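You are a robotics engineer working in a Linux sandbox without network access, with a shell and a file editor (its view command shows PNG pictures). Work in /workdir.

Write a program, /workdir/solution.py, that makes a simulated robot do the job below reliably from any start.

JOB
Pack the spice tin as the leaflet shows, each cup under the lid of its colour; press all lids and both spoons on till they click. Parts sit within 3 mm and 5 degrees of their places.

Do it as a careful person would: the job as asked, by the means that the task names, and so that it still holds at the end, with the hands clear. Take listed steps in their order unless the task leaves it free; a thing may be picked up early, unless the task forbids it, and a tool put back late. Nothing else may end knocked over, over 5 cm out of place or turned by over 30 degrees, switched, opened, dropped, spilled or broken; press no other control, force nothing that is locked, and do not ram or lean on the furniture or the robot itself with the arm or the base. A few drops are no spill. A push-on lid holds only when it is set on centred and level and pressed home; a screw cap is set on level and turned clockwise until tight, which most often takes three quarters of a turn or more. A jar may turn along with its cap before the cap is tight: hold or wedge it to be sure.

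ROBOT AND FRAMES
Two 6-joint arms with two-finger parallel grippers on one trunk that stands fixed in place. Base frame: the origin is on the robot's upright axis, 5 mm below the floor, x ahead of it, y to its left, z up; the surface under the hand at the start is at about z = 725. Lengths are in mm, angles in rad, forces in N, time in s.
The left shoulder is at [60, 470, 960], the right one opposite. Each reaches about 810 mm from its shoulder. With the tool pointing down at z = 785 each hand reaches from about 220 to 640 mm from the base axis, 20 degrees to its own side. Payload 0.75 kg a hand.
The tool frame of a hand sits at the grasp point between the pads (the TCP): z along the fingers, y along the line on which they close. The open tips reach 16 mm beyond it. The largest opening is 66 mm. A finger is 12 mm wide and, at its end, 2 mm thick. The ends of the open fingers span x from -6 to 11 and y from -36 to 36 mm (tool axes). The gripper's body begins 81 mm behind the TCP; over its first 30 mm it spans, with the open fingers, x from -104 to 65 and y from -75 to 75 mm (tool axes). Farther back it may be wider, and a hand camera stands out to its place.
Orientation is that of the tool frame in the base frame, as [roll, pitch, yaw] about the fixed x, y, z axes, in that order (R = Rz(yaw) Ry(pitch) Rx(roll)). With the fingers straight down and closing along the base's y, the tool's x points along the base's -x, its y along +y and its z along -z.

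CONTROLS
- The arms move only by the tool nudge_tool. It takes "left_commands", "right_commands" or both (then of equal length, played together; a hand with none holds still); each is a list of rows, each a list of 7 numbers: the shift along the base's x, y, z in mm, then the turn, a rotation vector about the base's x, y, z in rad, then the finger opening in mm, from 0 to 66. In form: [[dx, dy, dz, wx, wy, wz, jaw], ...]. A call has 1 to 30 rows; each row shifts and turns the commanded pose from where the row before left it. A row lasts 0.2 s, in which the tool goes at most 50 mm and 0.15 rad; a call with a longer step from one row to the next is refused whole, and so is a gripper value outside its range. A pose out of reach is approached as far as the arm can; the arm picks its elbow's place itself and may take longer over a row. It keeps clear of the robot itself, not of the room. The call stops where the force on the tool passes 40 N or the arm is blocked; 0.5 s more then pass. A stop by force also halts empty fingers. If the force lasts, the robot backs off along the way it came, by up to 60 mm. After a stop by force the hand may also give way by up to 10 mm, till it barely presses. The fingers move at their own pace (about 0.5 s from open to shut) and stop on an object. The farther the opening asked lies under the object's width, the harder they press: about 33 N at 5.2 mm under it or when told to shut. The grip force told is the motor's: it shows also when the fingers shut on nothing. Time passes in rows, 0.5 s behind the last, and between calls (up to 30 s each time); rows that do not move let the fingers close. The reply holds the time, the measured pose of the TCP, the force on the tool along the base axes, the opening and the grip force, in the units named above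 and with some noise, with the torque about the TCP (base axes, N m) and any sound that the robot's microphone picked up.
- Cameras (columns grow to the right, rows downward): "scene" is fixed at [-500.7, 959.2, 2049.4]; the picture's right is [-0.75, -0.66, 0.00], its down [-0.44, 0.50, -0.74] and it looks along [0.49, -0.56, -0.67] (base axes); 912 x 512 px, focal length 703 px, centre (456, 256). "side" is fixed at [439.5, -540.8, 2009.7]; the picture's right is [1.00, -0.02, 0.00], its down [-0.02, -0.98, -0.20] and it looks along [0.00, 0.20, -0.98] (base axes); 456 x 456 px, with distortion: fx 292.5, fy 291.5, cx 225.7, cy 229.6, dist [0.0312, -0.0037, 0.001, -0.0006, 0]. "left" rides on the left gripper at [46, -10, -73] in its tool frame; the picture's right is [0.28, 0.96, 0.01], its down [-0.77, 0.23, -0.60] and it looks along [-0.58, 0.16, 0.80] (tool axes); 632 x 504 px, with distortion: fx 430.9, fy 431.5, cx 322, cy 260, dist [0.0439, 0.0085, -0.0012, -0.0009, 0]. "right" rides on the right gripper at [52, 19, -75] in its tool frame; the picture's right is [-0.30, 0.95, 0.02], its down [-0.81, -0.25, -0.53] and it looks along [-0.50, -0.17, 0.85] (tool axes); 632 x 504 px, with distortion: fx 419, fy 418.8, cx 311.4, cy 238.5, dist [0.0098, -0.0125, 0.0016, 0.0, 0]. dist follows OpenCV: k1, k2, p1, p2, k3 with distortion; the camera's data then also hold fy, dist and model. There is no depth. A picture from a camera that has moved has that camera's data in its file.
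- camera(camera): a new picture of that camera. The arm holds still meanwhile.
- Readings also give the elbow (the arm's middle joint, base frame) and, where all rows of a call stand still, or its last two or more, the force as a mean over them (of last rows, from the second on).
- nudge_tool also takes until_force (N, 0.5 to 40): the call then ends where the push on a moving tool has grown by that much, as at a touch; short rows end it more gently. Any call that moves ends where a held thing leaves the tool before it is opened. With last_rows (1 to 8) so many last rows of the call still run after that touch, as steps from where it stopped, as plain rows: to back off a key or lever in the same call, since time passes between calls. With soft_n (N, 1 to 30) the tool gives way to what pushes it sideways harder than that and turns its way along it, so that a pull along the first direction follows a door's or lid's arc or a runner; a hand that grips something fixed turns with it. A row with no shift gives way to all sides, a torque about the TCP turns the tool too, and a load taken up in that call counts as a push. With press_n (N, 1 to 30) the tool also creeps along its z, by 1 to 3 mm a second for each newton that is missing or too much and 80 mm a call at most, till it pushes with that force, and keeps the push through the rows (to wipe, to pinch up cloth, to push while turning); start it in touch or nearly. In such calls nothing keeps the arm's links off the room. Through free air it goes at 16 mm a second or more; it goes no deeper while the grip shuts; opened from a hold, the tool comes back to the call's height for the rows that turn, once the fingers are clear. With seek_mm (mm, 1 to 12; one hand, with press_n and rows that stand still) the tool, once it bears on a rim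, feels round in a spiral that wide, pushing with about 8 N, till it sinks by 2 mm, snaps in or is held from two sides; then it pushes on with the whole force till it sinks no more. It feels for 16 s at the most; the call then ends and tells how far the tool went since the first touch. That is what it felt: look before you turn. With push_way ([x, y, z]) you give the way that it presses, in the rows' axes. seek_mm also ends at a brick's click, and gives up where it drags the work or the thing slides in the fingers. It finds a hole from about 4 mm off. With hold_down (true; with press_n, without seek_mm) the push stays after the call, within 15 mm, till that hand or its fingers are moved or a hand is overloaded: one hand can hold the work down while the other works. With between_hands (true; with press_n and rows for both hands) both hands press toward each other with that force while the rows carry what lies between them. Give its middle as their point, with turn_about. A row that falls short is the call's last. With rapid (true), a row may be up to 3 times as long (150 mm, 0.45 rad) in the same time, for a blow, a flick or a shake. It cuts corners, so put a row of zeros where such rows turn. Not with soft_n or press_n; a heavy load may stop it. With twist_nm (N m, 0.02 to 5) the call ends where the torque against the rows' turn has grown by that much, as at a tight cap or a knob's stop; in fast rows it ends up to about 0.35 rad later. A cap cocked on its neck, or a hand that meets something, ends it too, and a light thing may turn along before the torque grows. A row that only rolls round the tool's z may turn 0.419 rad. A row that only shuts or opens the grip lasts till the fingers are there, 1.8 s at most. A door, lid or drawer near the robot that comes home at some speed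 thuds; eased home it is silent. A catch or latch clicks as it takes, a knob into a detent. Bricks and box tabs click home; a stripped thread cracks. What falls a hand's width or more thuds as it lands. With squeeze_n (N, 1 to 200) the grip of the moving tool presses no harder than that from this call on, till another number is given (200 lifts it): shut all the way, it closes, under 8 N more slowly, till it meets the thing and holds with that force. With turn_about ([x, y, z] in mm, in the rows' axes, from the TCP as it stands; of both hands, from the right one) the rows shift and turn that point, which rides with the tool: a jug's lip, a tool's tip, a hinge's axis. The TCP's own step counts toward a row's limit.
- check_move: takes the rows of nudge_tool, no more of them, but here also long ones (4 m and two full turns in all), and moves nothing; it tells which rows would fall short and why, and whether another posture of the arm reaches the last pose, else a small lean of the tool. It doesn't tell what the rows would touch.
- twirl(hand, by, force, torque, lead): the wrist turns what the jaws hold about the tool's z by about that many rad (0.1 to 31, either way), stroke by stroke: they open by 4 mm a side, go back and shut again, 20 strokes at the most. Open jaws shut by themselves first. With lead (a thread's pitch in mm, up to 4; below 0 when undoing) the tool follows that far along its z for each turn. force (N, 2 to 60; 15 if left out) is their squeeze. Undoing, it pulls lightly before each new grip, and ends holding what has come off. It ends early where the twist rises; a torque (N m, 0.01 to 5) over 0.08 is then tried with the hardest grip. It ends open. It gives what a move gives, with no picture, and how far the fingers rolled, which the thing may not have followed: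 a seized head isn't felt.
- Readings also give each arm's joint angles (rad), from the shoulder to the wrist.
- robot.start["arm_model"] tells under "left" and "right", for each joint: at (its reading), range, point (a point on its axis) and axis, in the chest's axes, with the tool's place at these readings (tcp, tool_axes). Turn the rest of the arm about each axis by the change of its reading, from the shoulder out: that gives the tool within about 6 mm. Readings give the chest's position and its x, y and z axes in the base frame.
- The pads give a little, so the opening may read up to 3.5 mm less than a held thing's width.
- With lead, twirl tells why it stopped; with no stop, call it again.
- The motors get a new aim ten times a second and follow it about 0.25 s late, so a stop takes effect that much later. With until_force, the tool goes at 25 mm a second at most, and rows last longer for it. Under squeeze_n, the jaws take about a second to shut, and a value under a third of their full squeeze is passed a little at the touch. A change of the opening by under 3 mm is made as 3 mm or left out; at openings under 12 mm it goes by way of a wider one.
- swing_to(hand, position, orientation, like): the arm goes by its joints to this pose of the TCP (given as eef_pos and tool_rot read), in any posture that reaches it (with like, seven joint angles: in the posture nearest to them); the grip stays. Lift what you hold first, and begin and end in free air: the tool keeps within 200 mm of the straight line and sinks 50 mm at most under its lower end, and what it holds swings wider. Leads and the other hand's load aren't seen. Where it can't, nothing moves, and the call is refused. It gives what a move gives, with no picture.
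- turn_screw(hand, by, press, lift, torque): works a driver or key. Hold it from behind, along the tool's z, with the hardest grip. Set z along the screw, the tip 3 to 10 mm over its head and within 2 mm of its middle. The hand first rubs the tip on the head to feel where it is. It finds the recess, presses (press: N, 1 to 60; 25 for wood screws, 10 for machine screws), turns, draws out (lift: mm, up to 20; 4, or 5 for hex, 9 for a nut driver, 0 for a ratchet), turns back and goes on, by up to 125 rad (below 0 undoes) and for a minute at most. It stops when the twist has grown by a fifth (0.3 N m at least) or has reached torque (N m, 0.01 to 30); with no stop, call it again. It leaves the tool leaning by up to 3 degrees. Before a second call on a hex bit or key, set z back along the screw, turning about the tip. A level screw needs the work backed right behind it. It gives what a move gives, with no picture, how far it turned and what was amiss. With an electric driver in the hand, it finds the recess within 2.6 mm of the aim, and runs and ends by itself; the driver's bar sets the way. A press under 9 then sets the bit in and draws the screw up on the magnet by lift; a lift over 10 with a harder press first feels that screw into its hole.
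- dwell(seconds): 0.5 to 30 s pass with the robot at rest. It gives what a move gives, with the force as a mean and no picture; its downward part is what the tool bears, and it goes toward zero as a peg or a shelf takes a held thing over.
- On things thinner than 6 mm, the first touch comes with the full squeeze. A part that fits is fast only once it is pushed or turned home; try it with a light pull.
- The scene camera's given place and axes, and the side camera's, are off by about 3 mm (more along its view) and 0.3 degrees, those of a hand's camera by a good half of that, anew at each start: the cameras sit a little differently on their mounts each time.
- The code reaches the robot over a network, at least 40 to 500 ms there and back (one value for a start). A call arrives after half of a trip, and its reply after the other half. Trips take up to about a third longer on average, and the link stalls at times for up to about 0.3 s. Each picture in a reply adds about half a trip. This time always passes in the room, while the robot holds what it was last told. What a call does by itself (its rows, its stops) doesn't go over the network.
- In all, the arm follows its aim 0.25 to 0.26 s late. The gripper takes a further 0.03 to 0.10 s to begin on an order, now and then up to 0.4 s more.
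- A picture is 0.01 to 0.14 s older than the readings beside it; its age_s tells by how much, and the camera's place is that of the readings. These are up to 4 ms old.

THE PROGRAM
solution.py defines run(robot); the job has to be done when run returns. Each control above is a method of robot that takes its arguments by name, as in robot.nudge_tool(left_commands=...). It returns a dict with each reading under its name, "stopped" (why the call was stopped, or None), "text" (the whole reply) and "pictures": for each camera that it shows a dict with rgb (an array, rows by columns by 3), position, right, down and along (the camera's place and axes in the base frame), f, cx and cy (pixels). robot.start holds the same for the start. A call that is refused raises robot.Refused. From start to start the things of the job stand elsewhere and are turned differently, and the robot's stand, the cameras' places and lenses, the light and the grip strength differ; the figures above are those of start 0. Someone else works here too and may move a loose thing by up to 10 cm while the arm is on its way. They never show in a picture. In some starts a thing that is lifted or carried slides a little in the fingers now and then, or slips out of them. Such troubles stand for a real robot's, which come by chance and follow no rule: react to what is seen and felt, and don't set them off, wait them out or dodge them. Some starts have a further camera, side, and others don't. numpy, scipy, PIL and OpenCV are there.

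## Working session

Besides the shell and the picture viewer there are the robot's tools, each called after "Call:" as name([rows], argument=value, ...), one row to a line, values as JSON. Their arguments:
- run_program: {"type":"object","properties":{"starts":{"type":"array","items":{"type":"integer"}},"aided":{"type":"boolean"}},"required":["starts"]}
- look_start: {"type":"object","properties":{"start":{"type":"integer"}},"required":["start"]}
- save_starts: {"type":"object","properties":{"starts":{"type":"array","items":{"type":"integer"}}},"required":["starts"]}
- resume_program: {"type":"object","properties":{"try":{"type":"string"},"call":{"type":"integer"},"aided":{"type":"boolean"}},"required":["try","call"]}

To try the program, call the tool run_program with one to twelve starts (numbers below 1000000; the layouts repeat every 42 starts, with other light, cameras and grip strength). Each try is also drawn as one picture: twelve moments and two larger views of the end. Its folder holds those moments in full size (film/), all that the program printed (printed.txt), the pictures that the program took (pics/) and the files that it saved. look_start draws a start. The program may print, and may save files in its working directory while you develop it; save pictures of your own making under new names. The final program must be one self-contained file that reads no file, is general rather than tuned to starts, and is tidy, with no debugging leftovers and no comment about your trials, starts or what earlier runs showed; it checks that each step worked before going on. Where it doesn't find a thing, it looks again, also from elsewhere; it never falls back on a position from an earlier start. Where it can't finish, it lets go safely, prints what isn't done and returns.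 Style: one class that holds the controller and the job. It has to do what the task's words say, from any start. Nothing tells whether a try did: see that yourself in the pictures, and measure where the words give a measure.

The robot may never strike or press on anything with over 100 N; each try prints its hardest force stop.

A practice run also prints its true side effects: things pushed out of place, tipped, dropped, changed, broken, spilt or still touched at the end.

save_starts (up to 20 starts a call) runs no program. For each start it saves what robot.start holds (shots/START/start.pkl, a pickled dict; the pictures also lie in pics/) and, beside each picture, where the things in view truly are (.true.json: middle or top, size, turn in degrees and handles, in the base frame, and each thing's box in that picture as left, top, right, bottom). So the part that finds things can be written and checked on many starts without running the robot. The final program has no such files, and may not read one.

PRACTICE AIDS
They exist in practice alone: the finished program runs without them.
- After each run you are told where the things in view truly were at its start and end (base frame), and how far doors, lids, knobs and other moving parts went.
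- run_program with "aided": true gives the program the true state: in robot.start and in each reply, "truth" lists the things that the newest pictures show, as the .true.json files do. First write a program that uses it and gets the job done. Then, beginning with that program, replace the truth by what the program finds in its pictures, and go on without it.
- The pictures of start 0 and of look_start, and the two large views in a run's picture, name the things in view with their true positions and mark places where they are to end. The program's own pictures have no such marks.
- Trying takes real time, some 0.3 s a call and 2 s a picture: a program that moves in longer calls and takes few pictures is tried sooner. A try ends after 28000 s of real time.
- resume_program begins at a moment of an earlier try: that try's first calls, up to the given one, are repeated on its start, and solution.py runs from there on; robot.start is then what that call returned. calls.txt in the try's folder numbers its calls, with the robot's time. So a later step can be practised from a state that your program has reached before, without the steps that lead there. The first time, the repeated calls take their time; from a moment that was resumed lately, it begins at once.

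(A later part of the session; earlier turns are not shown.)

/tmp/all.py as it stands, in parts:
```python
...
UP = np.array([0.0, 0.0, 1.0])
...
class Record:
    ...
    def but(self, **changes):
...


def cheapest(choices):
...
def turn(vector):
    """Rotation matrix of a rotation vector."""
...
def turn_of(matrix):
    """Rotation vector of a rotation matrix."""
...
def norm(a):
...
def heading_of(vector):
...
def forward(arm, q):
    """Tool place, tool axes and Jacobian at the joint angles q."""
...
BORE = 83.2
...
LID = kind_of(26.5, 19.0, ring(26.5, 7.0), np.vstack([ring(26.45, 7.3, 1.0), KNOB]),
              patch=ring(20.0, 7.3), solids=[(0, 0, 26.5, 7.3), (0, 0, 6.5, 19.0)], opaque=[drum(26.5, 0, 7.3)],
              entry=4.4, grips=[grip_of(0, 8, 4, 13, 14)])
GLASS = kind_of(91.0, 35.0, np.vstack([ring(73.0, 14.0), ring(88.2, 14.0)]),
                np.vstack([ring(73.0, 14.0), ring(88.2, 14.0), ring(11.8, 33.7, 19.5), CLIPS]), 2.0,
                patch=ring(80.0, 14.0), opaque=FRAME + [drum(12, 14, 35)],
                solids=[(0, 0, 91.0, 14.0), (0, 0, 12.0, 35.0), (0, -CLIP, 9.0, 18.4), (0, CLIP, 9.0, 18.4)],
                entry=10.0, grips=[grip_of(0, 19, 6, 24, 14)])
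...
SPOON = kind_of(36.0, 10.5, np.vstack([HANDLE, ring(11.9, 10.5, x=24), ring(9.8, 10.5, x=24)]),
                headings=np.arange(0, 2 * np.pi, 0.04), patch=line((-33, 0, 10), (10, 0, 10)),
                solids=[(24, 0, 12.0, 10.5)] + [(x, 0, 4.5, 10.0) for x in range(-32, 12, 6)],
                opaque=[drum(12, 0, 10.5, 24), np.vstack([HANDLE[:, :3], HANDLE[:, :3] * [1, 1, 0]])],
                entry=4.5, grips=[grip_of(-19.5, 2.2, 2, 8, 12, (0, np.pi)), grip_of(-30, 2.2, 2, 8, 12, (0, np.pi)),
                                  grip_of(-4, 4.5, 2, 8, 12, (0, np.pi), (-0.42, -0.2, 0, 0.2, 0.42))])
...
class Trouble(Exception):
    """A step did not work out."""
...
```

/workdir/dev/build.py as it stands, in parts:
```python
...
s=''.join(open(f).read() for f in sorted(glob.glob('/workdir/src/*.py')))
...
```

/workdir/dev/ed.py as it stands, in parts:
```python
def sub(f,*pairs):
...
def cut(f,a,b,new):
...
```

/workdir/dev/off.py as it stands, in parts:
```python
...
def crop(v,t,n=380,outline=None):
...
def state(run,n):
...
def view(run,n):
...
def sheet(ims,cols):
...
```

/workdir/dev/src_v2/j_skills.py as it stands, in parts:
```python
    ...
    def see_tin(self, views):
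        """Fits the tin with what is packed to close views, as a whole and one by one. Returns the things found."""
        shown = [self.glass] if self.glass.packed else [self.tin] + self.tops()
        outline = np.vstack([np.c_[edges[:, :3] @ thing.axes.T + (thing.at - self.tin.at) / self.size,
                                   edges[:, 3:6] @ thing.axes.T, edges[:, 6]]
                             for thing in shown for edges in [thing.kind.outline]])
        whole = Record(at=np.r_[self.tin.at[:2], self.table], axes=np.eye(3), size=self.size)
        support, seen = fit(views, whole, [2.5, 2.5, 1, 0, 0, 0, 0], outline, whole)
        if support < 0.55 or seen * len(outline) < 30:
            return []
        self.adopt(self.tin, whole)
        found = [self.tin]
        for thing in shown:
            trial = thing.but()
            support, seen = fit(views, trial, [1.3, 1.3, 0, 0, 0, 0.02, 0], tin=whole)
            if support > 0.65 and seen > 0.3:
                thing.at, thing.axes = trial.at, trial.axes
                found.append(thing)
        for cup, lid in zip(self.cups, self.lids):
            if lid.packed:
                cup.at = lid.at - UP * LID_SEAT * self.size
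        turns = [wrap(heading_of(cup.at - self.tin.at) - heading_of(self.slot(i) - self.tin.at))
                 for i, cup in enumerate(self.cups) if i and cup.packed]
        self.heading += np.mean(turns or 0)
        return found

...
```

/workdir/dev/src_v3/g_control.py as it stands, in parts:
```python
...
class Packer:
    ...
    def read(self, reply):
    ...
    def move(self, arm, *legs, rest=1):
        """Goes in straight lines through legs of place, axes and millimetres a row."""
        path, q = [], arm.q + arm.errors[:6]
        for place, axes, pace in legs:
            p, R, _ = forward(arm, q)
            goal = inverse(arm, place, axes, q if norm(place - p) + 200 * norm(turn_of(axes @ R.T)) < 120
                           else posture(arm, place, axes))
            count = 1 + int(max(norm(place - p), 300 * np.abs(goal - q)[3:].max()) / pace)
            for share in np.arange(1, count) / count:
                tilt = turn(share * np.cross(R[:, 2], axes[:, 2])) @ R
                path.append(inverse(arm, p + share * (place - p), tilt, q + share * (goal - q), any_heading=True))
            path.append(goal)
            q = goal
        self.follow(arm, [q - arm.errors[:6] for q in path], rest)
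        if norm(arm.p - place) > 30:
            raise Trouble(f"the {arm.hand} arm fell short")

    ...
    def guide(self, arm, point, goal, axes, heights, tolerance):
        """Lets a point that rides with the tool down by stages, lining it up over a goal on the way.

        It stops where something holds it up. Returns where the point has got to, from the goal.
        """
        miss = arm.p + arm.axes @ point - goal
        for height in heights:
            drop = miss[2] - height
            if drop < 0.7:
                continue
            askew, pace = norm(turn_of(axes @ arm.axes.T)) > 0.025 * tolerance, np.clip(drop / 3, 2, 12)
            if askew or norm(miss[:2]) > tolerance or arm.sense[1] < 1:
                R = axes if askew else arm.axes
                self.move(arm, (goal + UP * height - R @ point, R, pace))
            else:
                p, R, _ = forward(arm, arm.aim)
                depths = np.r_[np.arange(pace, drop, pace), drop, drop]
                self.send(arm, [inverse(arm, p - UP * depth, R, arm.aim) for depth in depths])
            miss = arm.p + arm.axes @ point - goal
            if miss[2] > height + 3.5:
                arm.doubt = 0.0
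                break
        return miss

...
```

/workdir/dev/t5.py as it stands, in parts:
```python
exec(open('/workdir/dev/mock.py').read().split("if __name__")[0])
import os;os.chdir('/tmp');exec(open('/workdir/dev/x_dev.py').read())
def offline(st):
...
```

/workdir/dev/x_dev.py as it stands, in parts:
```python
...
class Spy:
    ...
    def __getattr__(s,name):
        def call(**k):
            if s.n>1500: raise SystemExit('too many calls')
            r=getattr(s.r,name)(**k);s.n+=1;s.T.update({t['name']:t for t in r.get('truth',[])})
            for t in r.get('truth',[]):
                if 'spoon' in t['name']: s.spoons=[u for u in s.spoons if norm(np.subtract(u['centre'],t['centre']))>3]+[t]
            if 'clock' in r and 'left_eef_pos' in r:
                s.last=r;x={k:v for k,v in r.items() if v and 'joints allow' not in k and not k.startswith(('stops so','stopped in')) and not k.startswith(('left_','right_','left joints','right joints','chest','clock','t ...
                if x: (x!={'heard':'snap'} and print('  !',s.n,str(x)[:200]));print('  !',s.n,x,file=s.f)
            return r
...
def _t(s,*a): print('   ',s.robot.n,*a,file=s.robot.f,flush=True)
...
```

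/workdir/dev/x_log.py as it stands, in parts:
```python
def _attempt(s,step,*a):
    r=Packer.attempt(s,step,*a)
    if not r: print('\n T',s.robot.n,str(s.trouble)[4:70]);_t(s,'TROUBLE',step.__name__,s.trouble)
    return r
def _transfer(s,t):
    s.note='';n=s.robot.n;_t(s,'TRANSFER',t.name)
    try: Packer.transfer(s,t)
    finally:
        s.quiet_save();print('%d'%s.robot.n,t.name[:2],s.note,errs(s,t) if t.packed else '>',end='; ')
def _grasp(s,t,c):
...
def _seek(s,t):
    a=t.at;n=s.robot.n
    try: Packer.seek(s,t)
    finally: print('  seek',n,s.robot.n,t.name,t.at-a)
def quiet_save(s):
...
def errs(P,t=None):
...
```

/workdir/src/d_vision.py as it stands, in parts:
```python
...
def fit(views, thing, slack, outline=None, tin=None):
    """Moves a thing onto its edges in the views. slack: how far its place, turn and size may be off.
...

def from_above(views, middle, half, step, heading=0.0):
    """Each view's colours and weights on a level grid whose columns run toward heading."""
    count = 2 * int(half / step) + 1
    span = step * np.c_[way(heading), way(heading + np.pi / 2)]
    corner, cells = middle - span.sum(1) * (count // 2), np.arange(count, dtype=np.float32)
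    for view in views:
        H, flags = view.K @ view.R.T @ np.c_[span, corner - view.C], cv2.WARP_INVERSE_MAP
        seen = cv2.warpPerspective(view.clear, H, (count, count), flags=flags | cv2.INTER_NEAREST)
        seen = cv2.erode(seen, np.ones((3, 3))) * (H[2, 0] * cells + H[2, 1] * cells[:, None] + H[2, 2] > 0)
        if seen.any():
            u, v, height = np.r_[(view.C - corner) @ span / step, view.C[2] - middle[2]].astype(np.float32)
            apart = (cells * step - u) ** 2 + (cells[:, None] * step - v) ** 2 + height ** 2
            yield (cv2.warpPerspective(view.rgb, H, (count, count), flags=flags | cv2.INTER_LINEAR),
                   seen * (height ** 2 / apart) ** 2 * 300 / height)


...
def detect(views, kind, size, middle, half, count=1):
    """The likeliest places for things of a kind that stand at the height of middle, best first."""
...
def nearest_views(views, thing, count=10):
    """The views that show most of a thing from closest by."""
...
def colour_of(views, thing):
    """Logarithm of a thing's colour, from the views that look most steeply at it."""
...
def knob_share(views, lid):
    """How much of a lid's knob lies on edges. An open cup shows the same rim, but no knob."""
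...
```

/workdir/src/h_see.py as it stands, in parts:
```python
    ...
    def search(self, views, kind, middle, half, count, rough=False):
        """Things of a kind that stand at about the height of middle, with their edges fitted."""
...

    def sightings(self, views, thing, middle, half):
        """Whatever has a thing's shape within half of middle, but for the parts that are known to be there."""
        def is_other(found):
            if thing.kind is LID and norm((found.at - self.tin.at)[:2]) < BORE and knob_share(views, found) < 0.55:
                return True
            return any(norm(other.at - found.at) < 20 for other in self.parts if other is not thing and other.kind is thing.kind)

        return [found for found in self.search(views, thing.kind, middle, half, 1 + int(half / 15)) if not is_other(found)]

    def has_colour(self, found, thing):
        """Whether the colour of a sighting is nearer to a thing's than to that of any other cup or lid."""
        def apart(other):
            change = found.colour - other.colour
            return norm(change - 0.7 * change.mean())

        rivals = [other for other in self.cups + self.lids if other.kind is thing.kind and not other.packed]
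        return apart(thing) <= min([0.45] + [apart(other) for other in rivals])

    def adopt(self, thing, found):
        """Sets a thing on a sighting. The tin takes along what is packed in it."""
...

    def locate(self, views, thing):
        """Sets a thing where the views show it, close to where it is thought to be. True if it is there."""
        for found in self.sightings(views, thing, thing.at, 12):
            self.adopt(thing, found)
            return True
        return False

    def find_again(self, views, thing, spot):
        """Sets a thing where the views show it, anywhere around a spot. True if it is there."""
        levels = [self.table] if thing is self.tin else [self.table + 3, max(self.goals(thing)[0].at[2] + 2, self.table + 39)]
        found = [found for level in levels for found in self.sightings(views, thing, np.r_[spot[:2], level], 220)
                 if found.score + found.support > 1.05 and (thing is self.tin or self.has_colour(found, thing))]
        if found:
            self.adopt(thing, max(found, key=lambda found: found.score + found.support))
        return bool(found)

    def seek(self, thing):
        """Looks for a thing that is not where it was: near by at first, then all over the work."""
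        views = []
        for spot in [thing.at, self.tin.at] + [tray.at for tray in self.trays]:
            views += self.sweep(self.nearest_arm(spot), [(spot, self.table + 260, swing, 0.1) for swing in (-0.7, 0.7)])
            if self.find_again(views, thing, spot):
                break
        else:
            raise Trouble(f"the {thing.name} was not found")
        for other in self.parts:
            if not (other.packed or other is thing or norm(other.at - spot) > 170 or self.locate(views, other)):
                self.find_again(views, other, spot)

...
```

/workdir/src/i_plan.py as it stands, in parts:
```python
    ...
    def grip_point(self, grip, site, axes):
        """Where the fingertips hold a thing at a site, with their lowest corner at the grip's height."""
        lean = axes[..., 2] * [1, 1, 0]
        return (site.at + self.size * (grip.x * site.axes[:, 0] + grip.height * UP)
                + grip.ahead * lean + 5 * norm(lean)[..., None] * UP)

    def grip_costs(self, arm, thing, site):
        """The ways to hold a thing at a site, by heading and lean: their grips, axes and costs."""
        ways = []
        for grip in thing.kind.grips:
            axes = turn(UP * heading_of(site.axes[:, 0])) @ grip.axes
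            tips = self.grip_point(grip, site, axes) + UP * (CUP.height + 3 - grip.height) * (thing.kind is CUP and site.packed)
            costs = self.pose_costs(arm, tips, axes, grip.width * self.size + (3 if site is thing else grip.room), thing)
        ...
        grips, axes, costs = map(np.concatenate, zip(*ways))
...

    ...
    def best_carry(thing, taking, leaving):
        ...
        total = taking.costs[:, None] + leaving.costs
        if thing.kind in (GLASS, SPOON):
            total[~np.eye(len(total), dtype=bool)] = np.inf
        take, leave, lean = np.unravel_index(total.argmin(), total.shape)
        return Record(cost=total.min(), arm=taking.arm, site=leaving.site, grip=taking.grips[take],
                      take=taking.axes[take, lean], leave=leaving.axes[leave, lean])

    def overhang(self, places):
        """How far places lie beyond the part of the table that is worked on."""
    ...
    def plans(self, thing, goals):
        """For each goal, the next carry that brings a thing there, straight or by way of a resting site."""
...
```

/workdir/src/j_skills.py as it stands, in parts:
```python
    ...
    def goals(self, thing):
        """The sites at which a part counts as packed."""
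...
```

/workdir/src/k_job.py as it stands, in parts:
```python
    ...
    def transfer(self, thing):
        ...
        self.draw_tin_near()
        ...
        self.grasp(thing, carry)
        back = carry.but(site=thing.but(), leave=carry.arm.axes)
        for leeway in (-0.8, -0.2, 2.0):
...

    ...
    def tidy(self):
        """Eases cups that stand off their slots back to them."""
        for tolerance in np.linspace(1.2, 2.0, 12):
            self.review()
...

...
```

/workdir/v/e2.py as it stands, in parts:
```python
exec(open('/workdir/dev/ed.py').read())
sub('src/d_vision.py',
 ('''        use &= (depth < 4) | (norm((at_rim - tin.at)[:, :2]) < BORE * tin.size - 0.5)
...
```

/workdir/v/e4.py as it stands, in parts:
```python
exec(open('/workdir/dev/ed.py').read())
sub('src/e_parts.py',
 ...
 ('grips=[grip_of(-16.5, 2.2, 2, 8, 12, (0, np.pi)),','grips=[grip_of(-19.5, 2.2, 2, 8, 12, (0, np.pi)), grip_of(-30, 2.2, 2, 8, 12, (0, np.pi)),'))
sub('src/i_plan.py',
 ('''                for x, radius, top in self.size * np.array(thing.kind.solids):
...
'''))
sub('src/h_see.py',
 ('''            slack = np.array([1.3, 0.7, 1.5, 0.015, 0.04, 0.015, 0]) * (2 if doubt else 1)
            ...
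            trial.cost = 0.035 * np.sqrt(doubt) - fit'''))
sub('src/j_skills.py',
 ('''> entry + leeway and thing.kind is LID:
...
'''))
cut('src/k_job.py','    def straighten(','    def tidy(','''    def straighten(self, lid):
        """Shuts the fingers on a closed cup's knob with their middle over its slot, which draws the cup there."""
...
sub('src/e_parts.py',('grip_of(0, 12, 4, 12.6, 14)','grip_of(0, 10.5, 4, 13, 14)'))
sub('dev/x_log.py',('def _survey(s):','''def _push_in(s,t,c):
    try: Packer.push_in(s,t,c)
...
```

View /workdir/v/a.png

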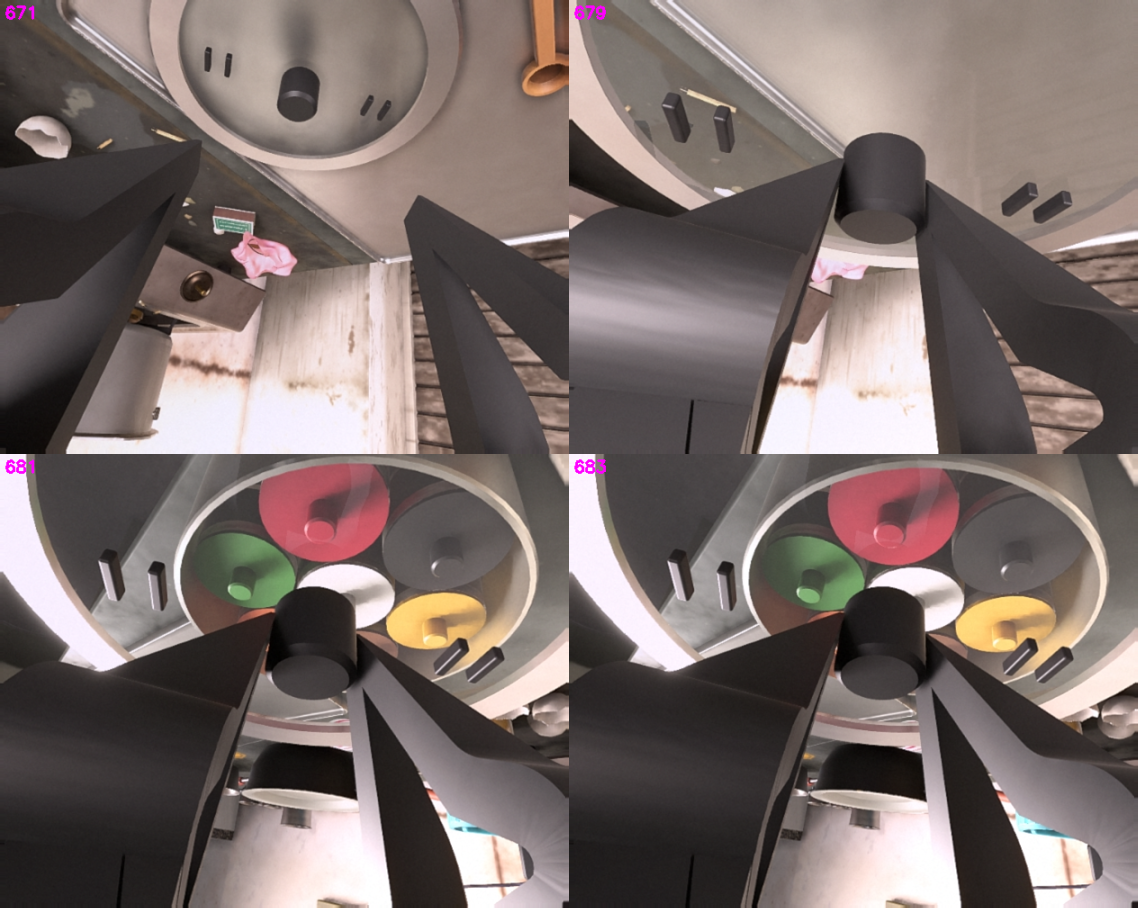

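```bash
cd /workdir && cat > v/q8.py <<'E'
exec(open('/workdir/dev/off.py').read())
P=state('050_start18',667);a,b=view('050_start18',679),view('050_start18',681);arm=P.left;arm.q=a.q
def follow(arm,path,rest):
    print('tilt',np.array([np.arccos(min(1,forward(arm,q+arm.errors[:6])[1][2]@a.axes[2])) for q in path]))
    print('step',np.abs(np.diff([arm.q]+path,axis=0)).max(1));arm.p=b.p
P.follow=follow;P.move(arm,(b.p,b.axes,32))
E
python v/q8.py; sed -i 's/tilt = turn(share \* np.cross(R\[:, 2\], axes\[:, 2\])) @ R/tilt = R @ turn(share * np.cross(axes[2], R[2]))/' src/g_control.py; python v/q8.py
```

```text
tilt [0.04 0.08 0.12 0.16 0.2  0.24 0.29 0.33 0.37 0.41 0.45 0.49 0.53 0.57 0.61 0.02]
step [0.07 0.08 0.08 0.1  0.12 0.12 0.12 0.11 0.11 0.1  0.09 0.08 0.06 0.05 0.05 0.42]
tilt [0.   0.   0.   0.01 0.01 0.01 0.01 0.01 0.01 0.02 0.02 0.02 0.02 0.02 0.02 0.02]
step [0.05 0.06 0.07 0.07 0.08 0.1  0.11 0.13 0.14 0.14 0.13 0.12 0.12 0.11 0.1  0.1 ]
```

```bash
cd /workdir && cat > v/e5.py <<'E'
exec(open('/workdir/dev/ed.py').read())
cut('src/h_see.py','    def sightings(','    def has_colour(','''    def is_other(self, views, found, thing):
        """Whether a sighting is of an open cup, or of a part that is known to be there, rather than of a thing."""
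        if thing.kind is LID and norm((found.at - self.tin.at)[:2]) < BORE and knob_share(views, found) < 0.55:
            return True
        return any(norm(other.at - found.at) < 9 for other in self.parts if other is not thing and other.kind is thing.kind)

    def sightings(self, views, thing, middle, half):
        """Whatever has a thing's shape and stands level within half of middle."""
        return [found for found in self.search(views, thing.kind, middle, half, 1 + int(half / 15))
                if not self.is_other(views, found, thing)]

    def tilted_sightings(self, views, thing, middle):
        """Whatever has a thing's shape and colour around middle, though it leans on something."""
        for view in views[-2:]:
            for found in detect([view], thing.kind.but(step=2 * thing.kind.step), self.size, middle, 220, 12):
                found.colour = colour_of([view], found)
                if found.score > 0.2 and self.has_colour(found, thing):
                    found = fit_tilted(nearest_views(views, found, 3), found, view, self.tin)
                    if found.support > 0.7 and found.seen > 1.2 and not self.is_other(views, found, thing):
                        yield found.but(support=found.support - 0.12)

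''')
cut('src/h_see.py','    def locate(','    def seek(','''    def locate(self, views, thing):
        """Sets a thing where the views show it, close to where it is thought to be. True if it is there."""
        if thing.axes[2, 2] < 0.999:
            found = [thing.but()]
            found *= fit(views, found[0], [2, 2, 0.7, 0.04, 0.04, 0.03, 0], tin=self.tin)[0] > 0.6
        else:
            found = self.sightings(views, thing, thing.at, 12)
        if found:
            self.adopt(thing, found[0])
        return bool(found)

    def find_again(self, views, thing, spot):
        """Sets a thing where the views show it, anywhere around a spot. True if it is there."""
        found = []
        for height in [0] if thing is self.tin else [3, max(self.goals(thing)[0].at[2] + 2 - self.table, 39)]:
            middle = np.r_[spot[:2], self.table + height]
            found += [level for level in self.sightings(views, thing, middle, 220)
                      if level.score + level.support > 1.05 and (thing is self.tin or self.has_colour(level, thing))]
            found += [] if thing is self.tin else self.tilted_sightings(views, thing, middle + 7 * UP)
        if found:
            self.adopt(thing, max(found, key=lambda found: found.support))
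        return bool(found)

''')
sub('src/h_see.py',('''            found = [thing.but()]
            found *= fit(views, found[0], [2, 2, 0.7, 0.04, 0.04, 0.03, 0], tin=self.tin)[0] > 0.6
''','''            trial = thing.but()
            found = [trial] if fit(views, trial, [2, 2, 0.7, 0.04, 0.04, 0.03, 0], tin=self.tin)[0] > 0.6 else []
'''))
sub('src/d_vision.py',('def from_above(','''def fit_tilted(views, guess, seen_in, tin):
    """The best fit, with free height and tilt, for a guess that was made in one view."""
    ray = (seen_in.C - guess.at) / (seen_in.C - guess.at)[2]
    trials = [guess.but(at=guess.at + rise * ray) for rise in (-8, 0, 8, 16)]
    for trial in trials:
        for share in (1, 0.4):
            slack = share * np.array([2.5, 2.5, 3, 5 / guess.kind.radius, 5 / guess.kind.radius, 0.05, 0])
            trial.support, trial.seen = fit(views, trial, slack, tin=tin)
    return max(trials, key=lambda trial: trial.support)


def from_above('''))
cut('src/i_plan.py','        lean = axes[..., 2] * [1, 1, 0]','    def grip_costs(','''        lean = axes[..., 2] @ site.axes * [1, 1, 0]
        point = self.size * np.array([grip.x, 0, grip.height]) + grip.ahead * lean + 5 * norm(lean)[..., None] * UP
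        return site.at + point @ site.axes.T

''')
sub('src/i_plan.py',('axes = turn(UP * heading_of(site.axes[:, 0])) @ grip.axes','axes = site.axes @ grip.axes'))
sub('src/j_skills.py',('''        if thing.kind in (GLASS, SPOON):
            change = heading_of((thing.axes @ expected.T)[:, 0])
            if abs(change) > 0.15:
                raise Trouble(f"the {thing.name} has turned")
            axes = turn(UP * change) @ axes
        width = grip.width * self.size
''','''        change = turn_of(thing.axes @ expected.T) if thing.kind in (GLASS, SPOON) else np.cross(expected[:, 2], thing.axes[:, 2])
        if norm(change) > 0.15:
            raise Trouble(f"the {thing.name} has turned")
        axes, width = turn(change) @ axes, grip.width * self.size
'''))
sub('src/k_job.py',('back = carry.but(site=thing.but(), leave=carry.arm.axes)','back = carry.but(site=thing.but(axes=turn(UP * heading_of(thing.axes[:, 0]))), leave=carry.arm.axes)'))
E
python v/e5.py; cat > v/q9.py <<'E'
exec(open('/workdir/dev/off.py').read())
run='050_start27';P=state(run,493);th=P.lids[2];print(th.at)
V=[view(run,n) for n in (477,479,482,484)]
_f=fit_tilted
def fit_tilted(*a):
    r=_f(*a);print(r.at,r.axes[:,2],'%.2f %.2f %.2f'%(r.score,r.support,r.seen));return r
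t0=time.time();print(P.find_again(V[:2],th,th.at),th.at,th.axes[:,2],time.time()-t0)
sheet([crop(v,th,300) for v in V],4)
t0=time.time();c=cheapest(P.plans(th,P.goals(th)));print(c.cost,c.arm.hand,c.site.at,c.take[:,2],c.leave[:,2],time.time()-t0)
E
python v/q9.py
```

```text
[433.37  90.27 714.62]
[461.69 136.83 722.33] [-0.33 -0.08  0.94] 0.44 0.81 2.00
[522.98 -48.63 743.33] [ 0.03 -0.02  1.  ] 0.41 0.66 1.32
[573.36 120.48 753.22] [-0.37 -0.01  0.93] 0.34 0.30 1.21
[538.25 186.22 746.18] [ 0.19 -0.03  0.98] 0.26 0.24 1.99
[595.3   20.25 714.25] [-0.21  0.22  0.95] 0.25 0.34 2.00
[411.57 206.2  734.26] [0.09 0.09 0.99] 0.25 0.24 1.63
[642.63  31.65 719.43] [-0.06 -0.11  0.99] 0.25 0.48 1.16
[405.09 253.29 724.11] [0.19 0.   0.98] 0.24 0.31 0.49
[296.97 205.95 728.23] [-0.18  0.19  0.97] 0.23 0.26 1.22
[553.01 -73.45 739.32] [-0.01 -0.27  0.96] 0.23 0.54 0.43
[531.67 -76.32 717.02] [-0.17  0.28  0.94] 0.57 0.69 0.90
[461.78 136.85 722.22] [-0.33 -0.08  0.94] 0.51 0.82 2.00
[482.14 -58.49 720.8 ] [-0.22 -0.2   0.96] 0.33 0.66 0.91
[590.6   33.84 731.96] [ 0.07 -0.03  1.  ] 0.25 0.38 1.87
[361.23 -14.49 717.23] [ 0.07 -0.02  1.  ] 0.24 0.31 1.84
[437.09 133.19 751.03] [-0.23  0.17  0.96] 0.44 0.35 2.00
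[517.74 -43.77 750.09] [0.12 0.08 0.99] 0.35 0.72 1.47
[533.37 116.29 780.38] [-0.22 -0.15  0.97] 0.34 0.36 1.83
[599.41  19.36 753.73] [ 0.01 -0.02  1.  ] 0.28 0.34 1.88
[544.31  27.9  761.67] [ 0.19 -0.01  0.98] 0.26 0.34 2.00
[377.98 222.18 775.09] [ 0.29 -0.1   0.95] 0.26 0.30 1.18
[366.66 -14.95 773.01] [ 0.17 -0.07  0.98] 0.23 0.46 1.18
[242.88 200.23 753.89] [-0.04  0.    1.  ] 0.23 0.24 0.35
[448.76 168.62 774.85] [-0.15  0.02  0.99] 0.46 0.38 2.00
[ 471.45 -115.39  752.8 ] [ 0.03 -0.11  0.99] 0.46 0.76 1.00
[400.83 228.52 774.62] [-0.12 -0.16  0.98] 0.28 0.23 0.84
[471.38  -7.92 750.18] [0.18 0.47 0.87] 0.26 0.66 1.02
True [461.78 136.85 722.22] [-0.33 -0.08  0.94] 4.194263219833374
7.858053606471468 left [420.    65.   714.62] [ 0.33  0.08 -0.94] [ 0.  0. -1.] 0.2901737689971924
```

View /workdir/v/a.png

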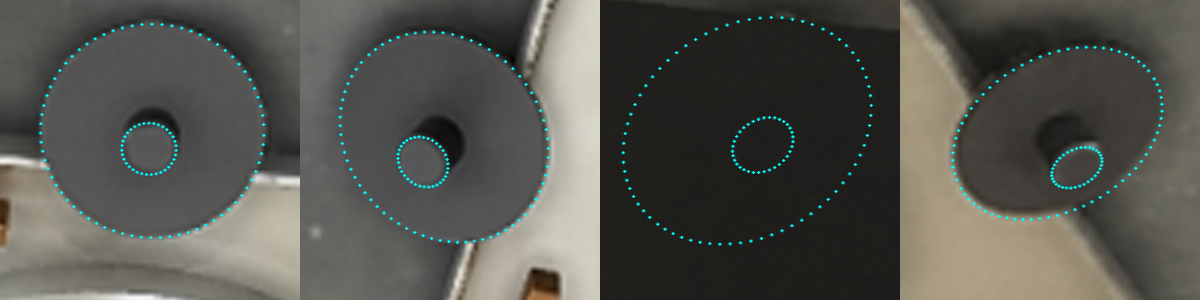

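```bash
cd /workdir && cat > v/e6.py <<'E'
exec(open('/workdir/dev/ed.py').read())
sub('src/g_control.py',('if miss[2] > height + 3.5:','if miss[2] > height + (3.5 if arm.force[2] > 6 else 5.5):'))
sub('src/k_job.py',('np.linspace(1.2, 2.0, 12)','np.linspace(1.5, 2.1, 12)'))
sub('dev/x_log.py',
 ("s.quiet_save();print('%d'%s.robot.n,t.name[:2],s.note,errs(s,t) if t.packed else '>',end='; ')","s.quiet_save();_t(s,'DONE',t.name,s.note,errs(s,t) if t.packed else '>')"),
 ("print('\\n T',s.robot.n,str(s.trouble)[4:70])","print('T',s.robot.n,getattr(s,'note',''),str(s.trouble)[4:50])"),
 ("    finally: print('  seek',n,s.robot.n,t.name,t.at-a)","    finally: (t is not s.tin or norm(t.at-a)>13) and print('  seek',n,s.robot.n,t.name,t.at-a,'tilt %.2f'%np.arccos(min(1,t.axes[2,2])))"))
sub('dev/x_dev.py',("print('  !',s.n,str(x)[:200])","print('  !',s.n,str(x)[:95])"))
E
python v/e6.py && python dev/build.py x_dev.py x_log.py
```

```text
(no output)
```

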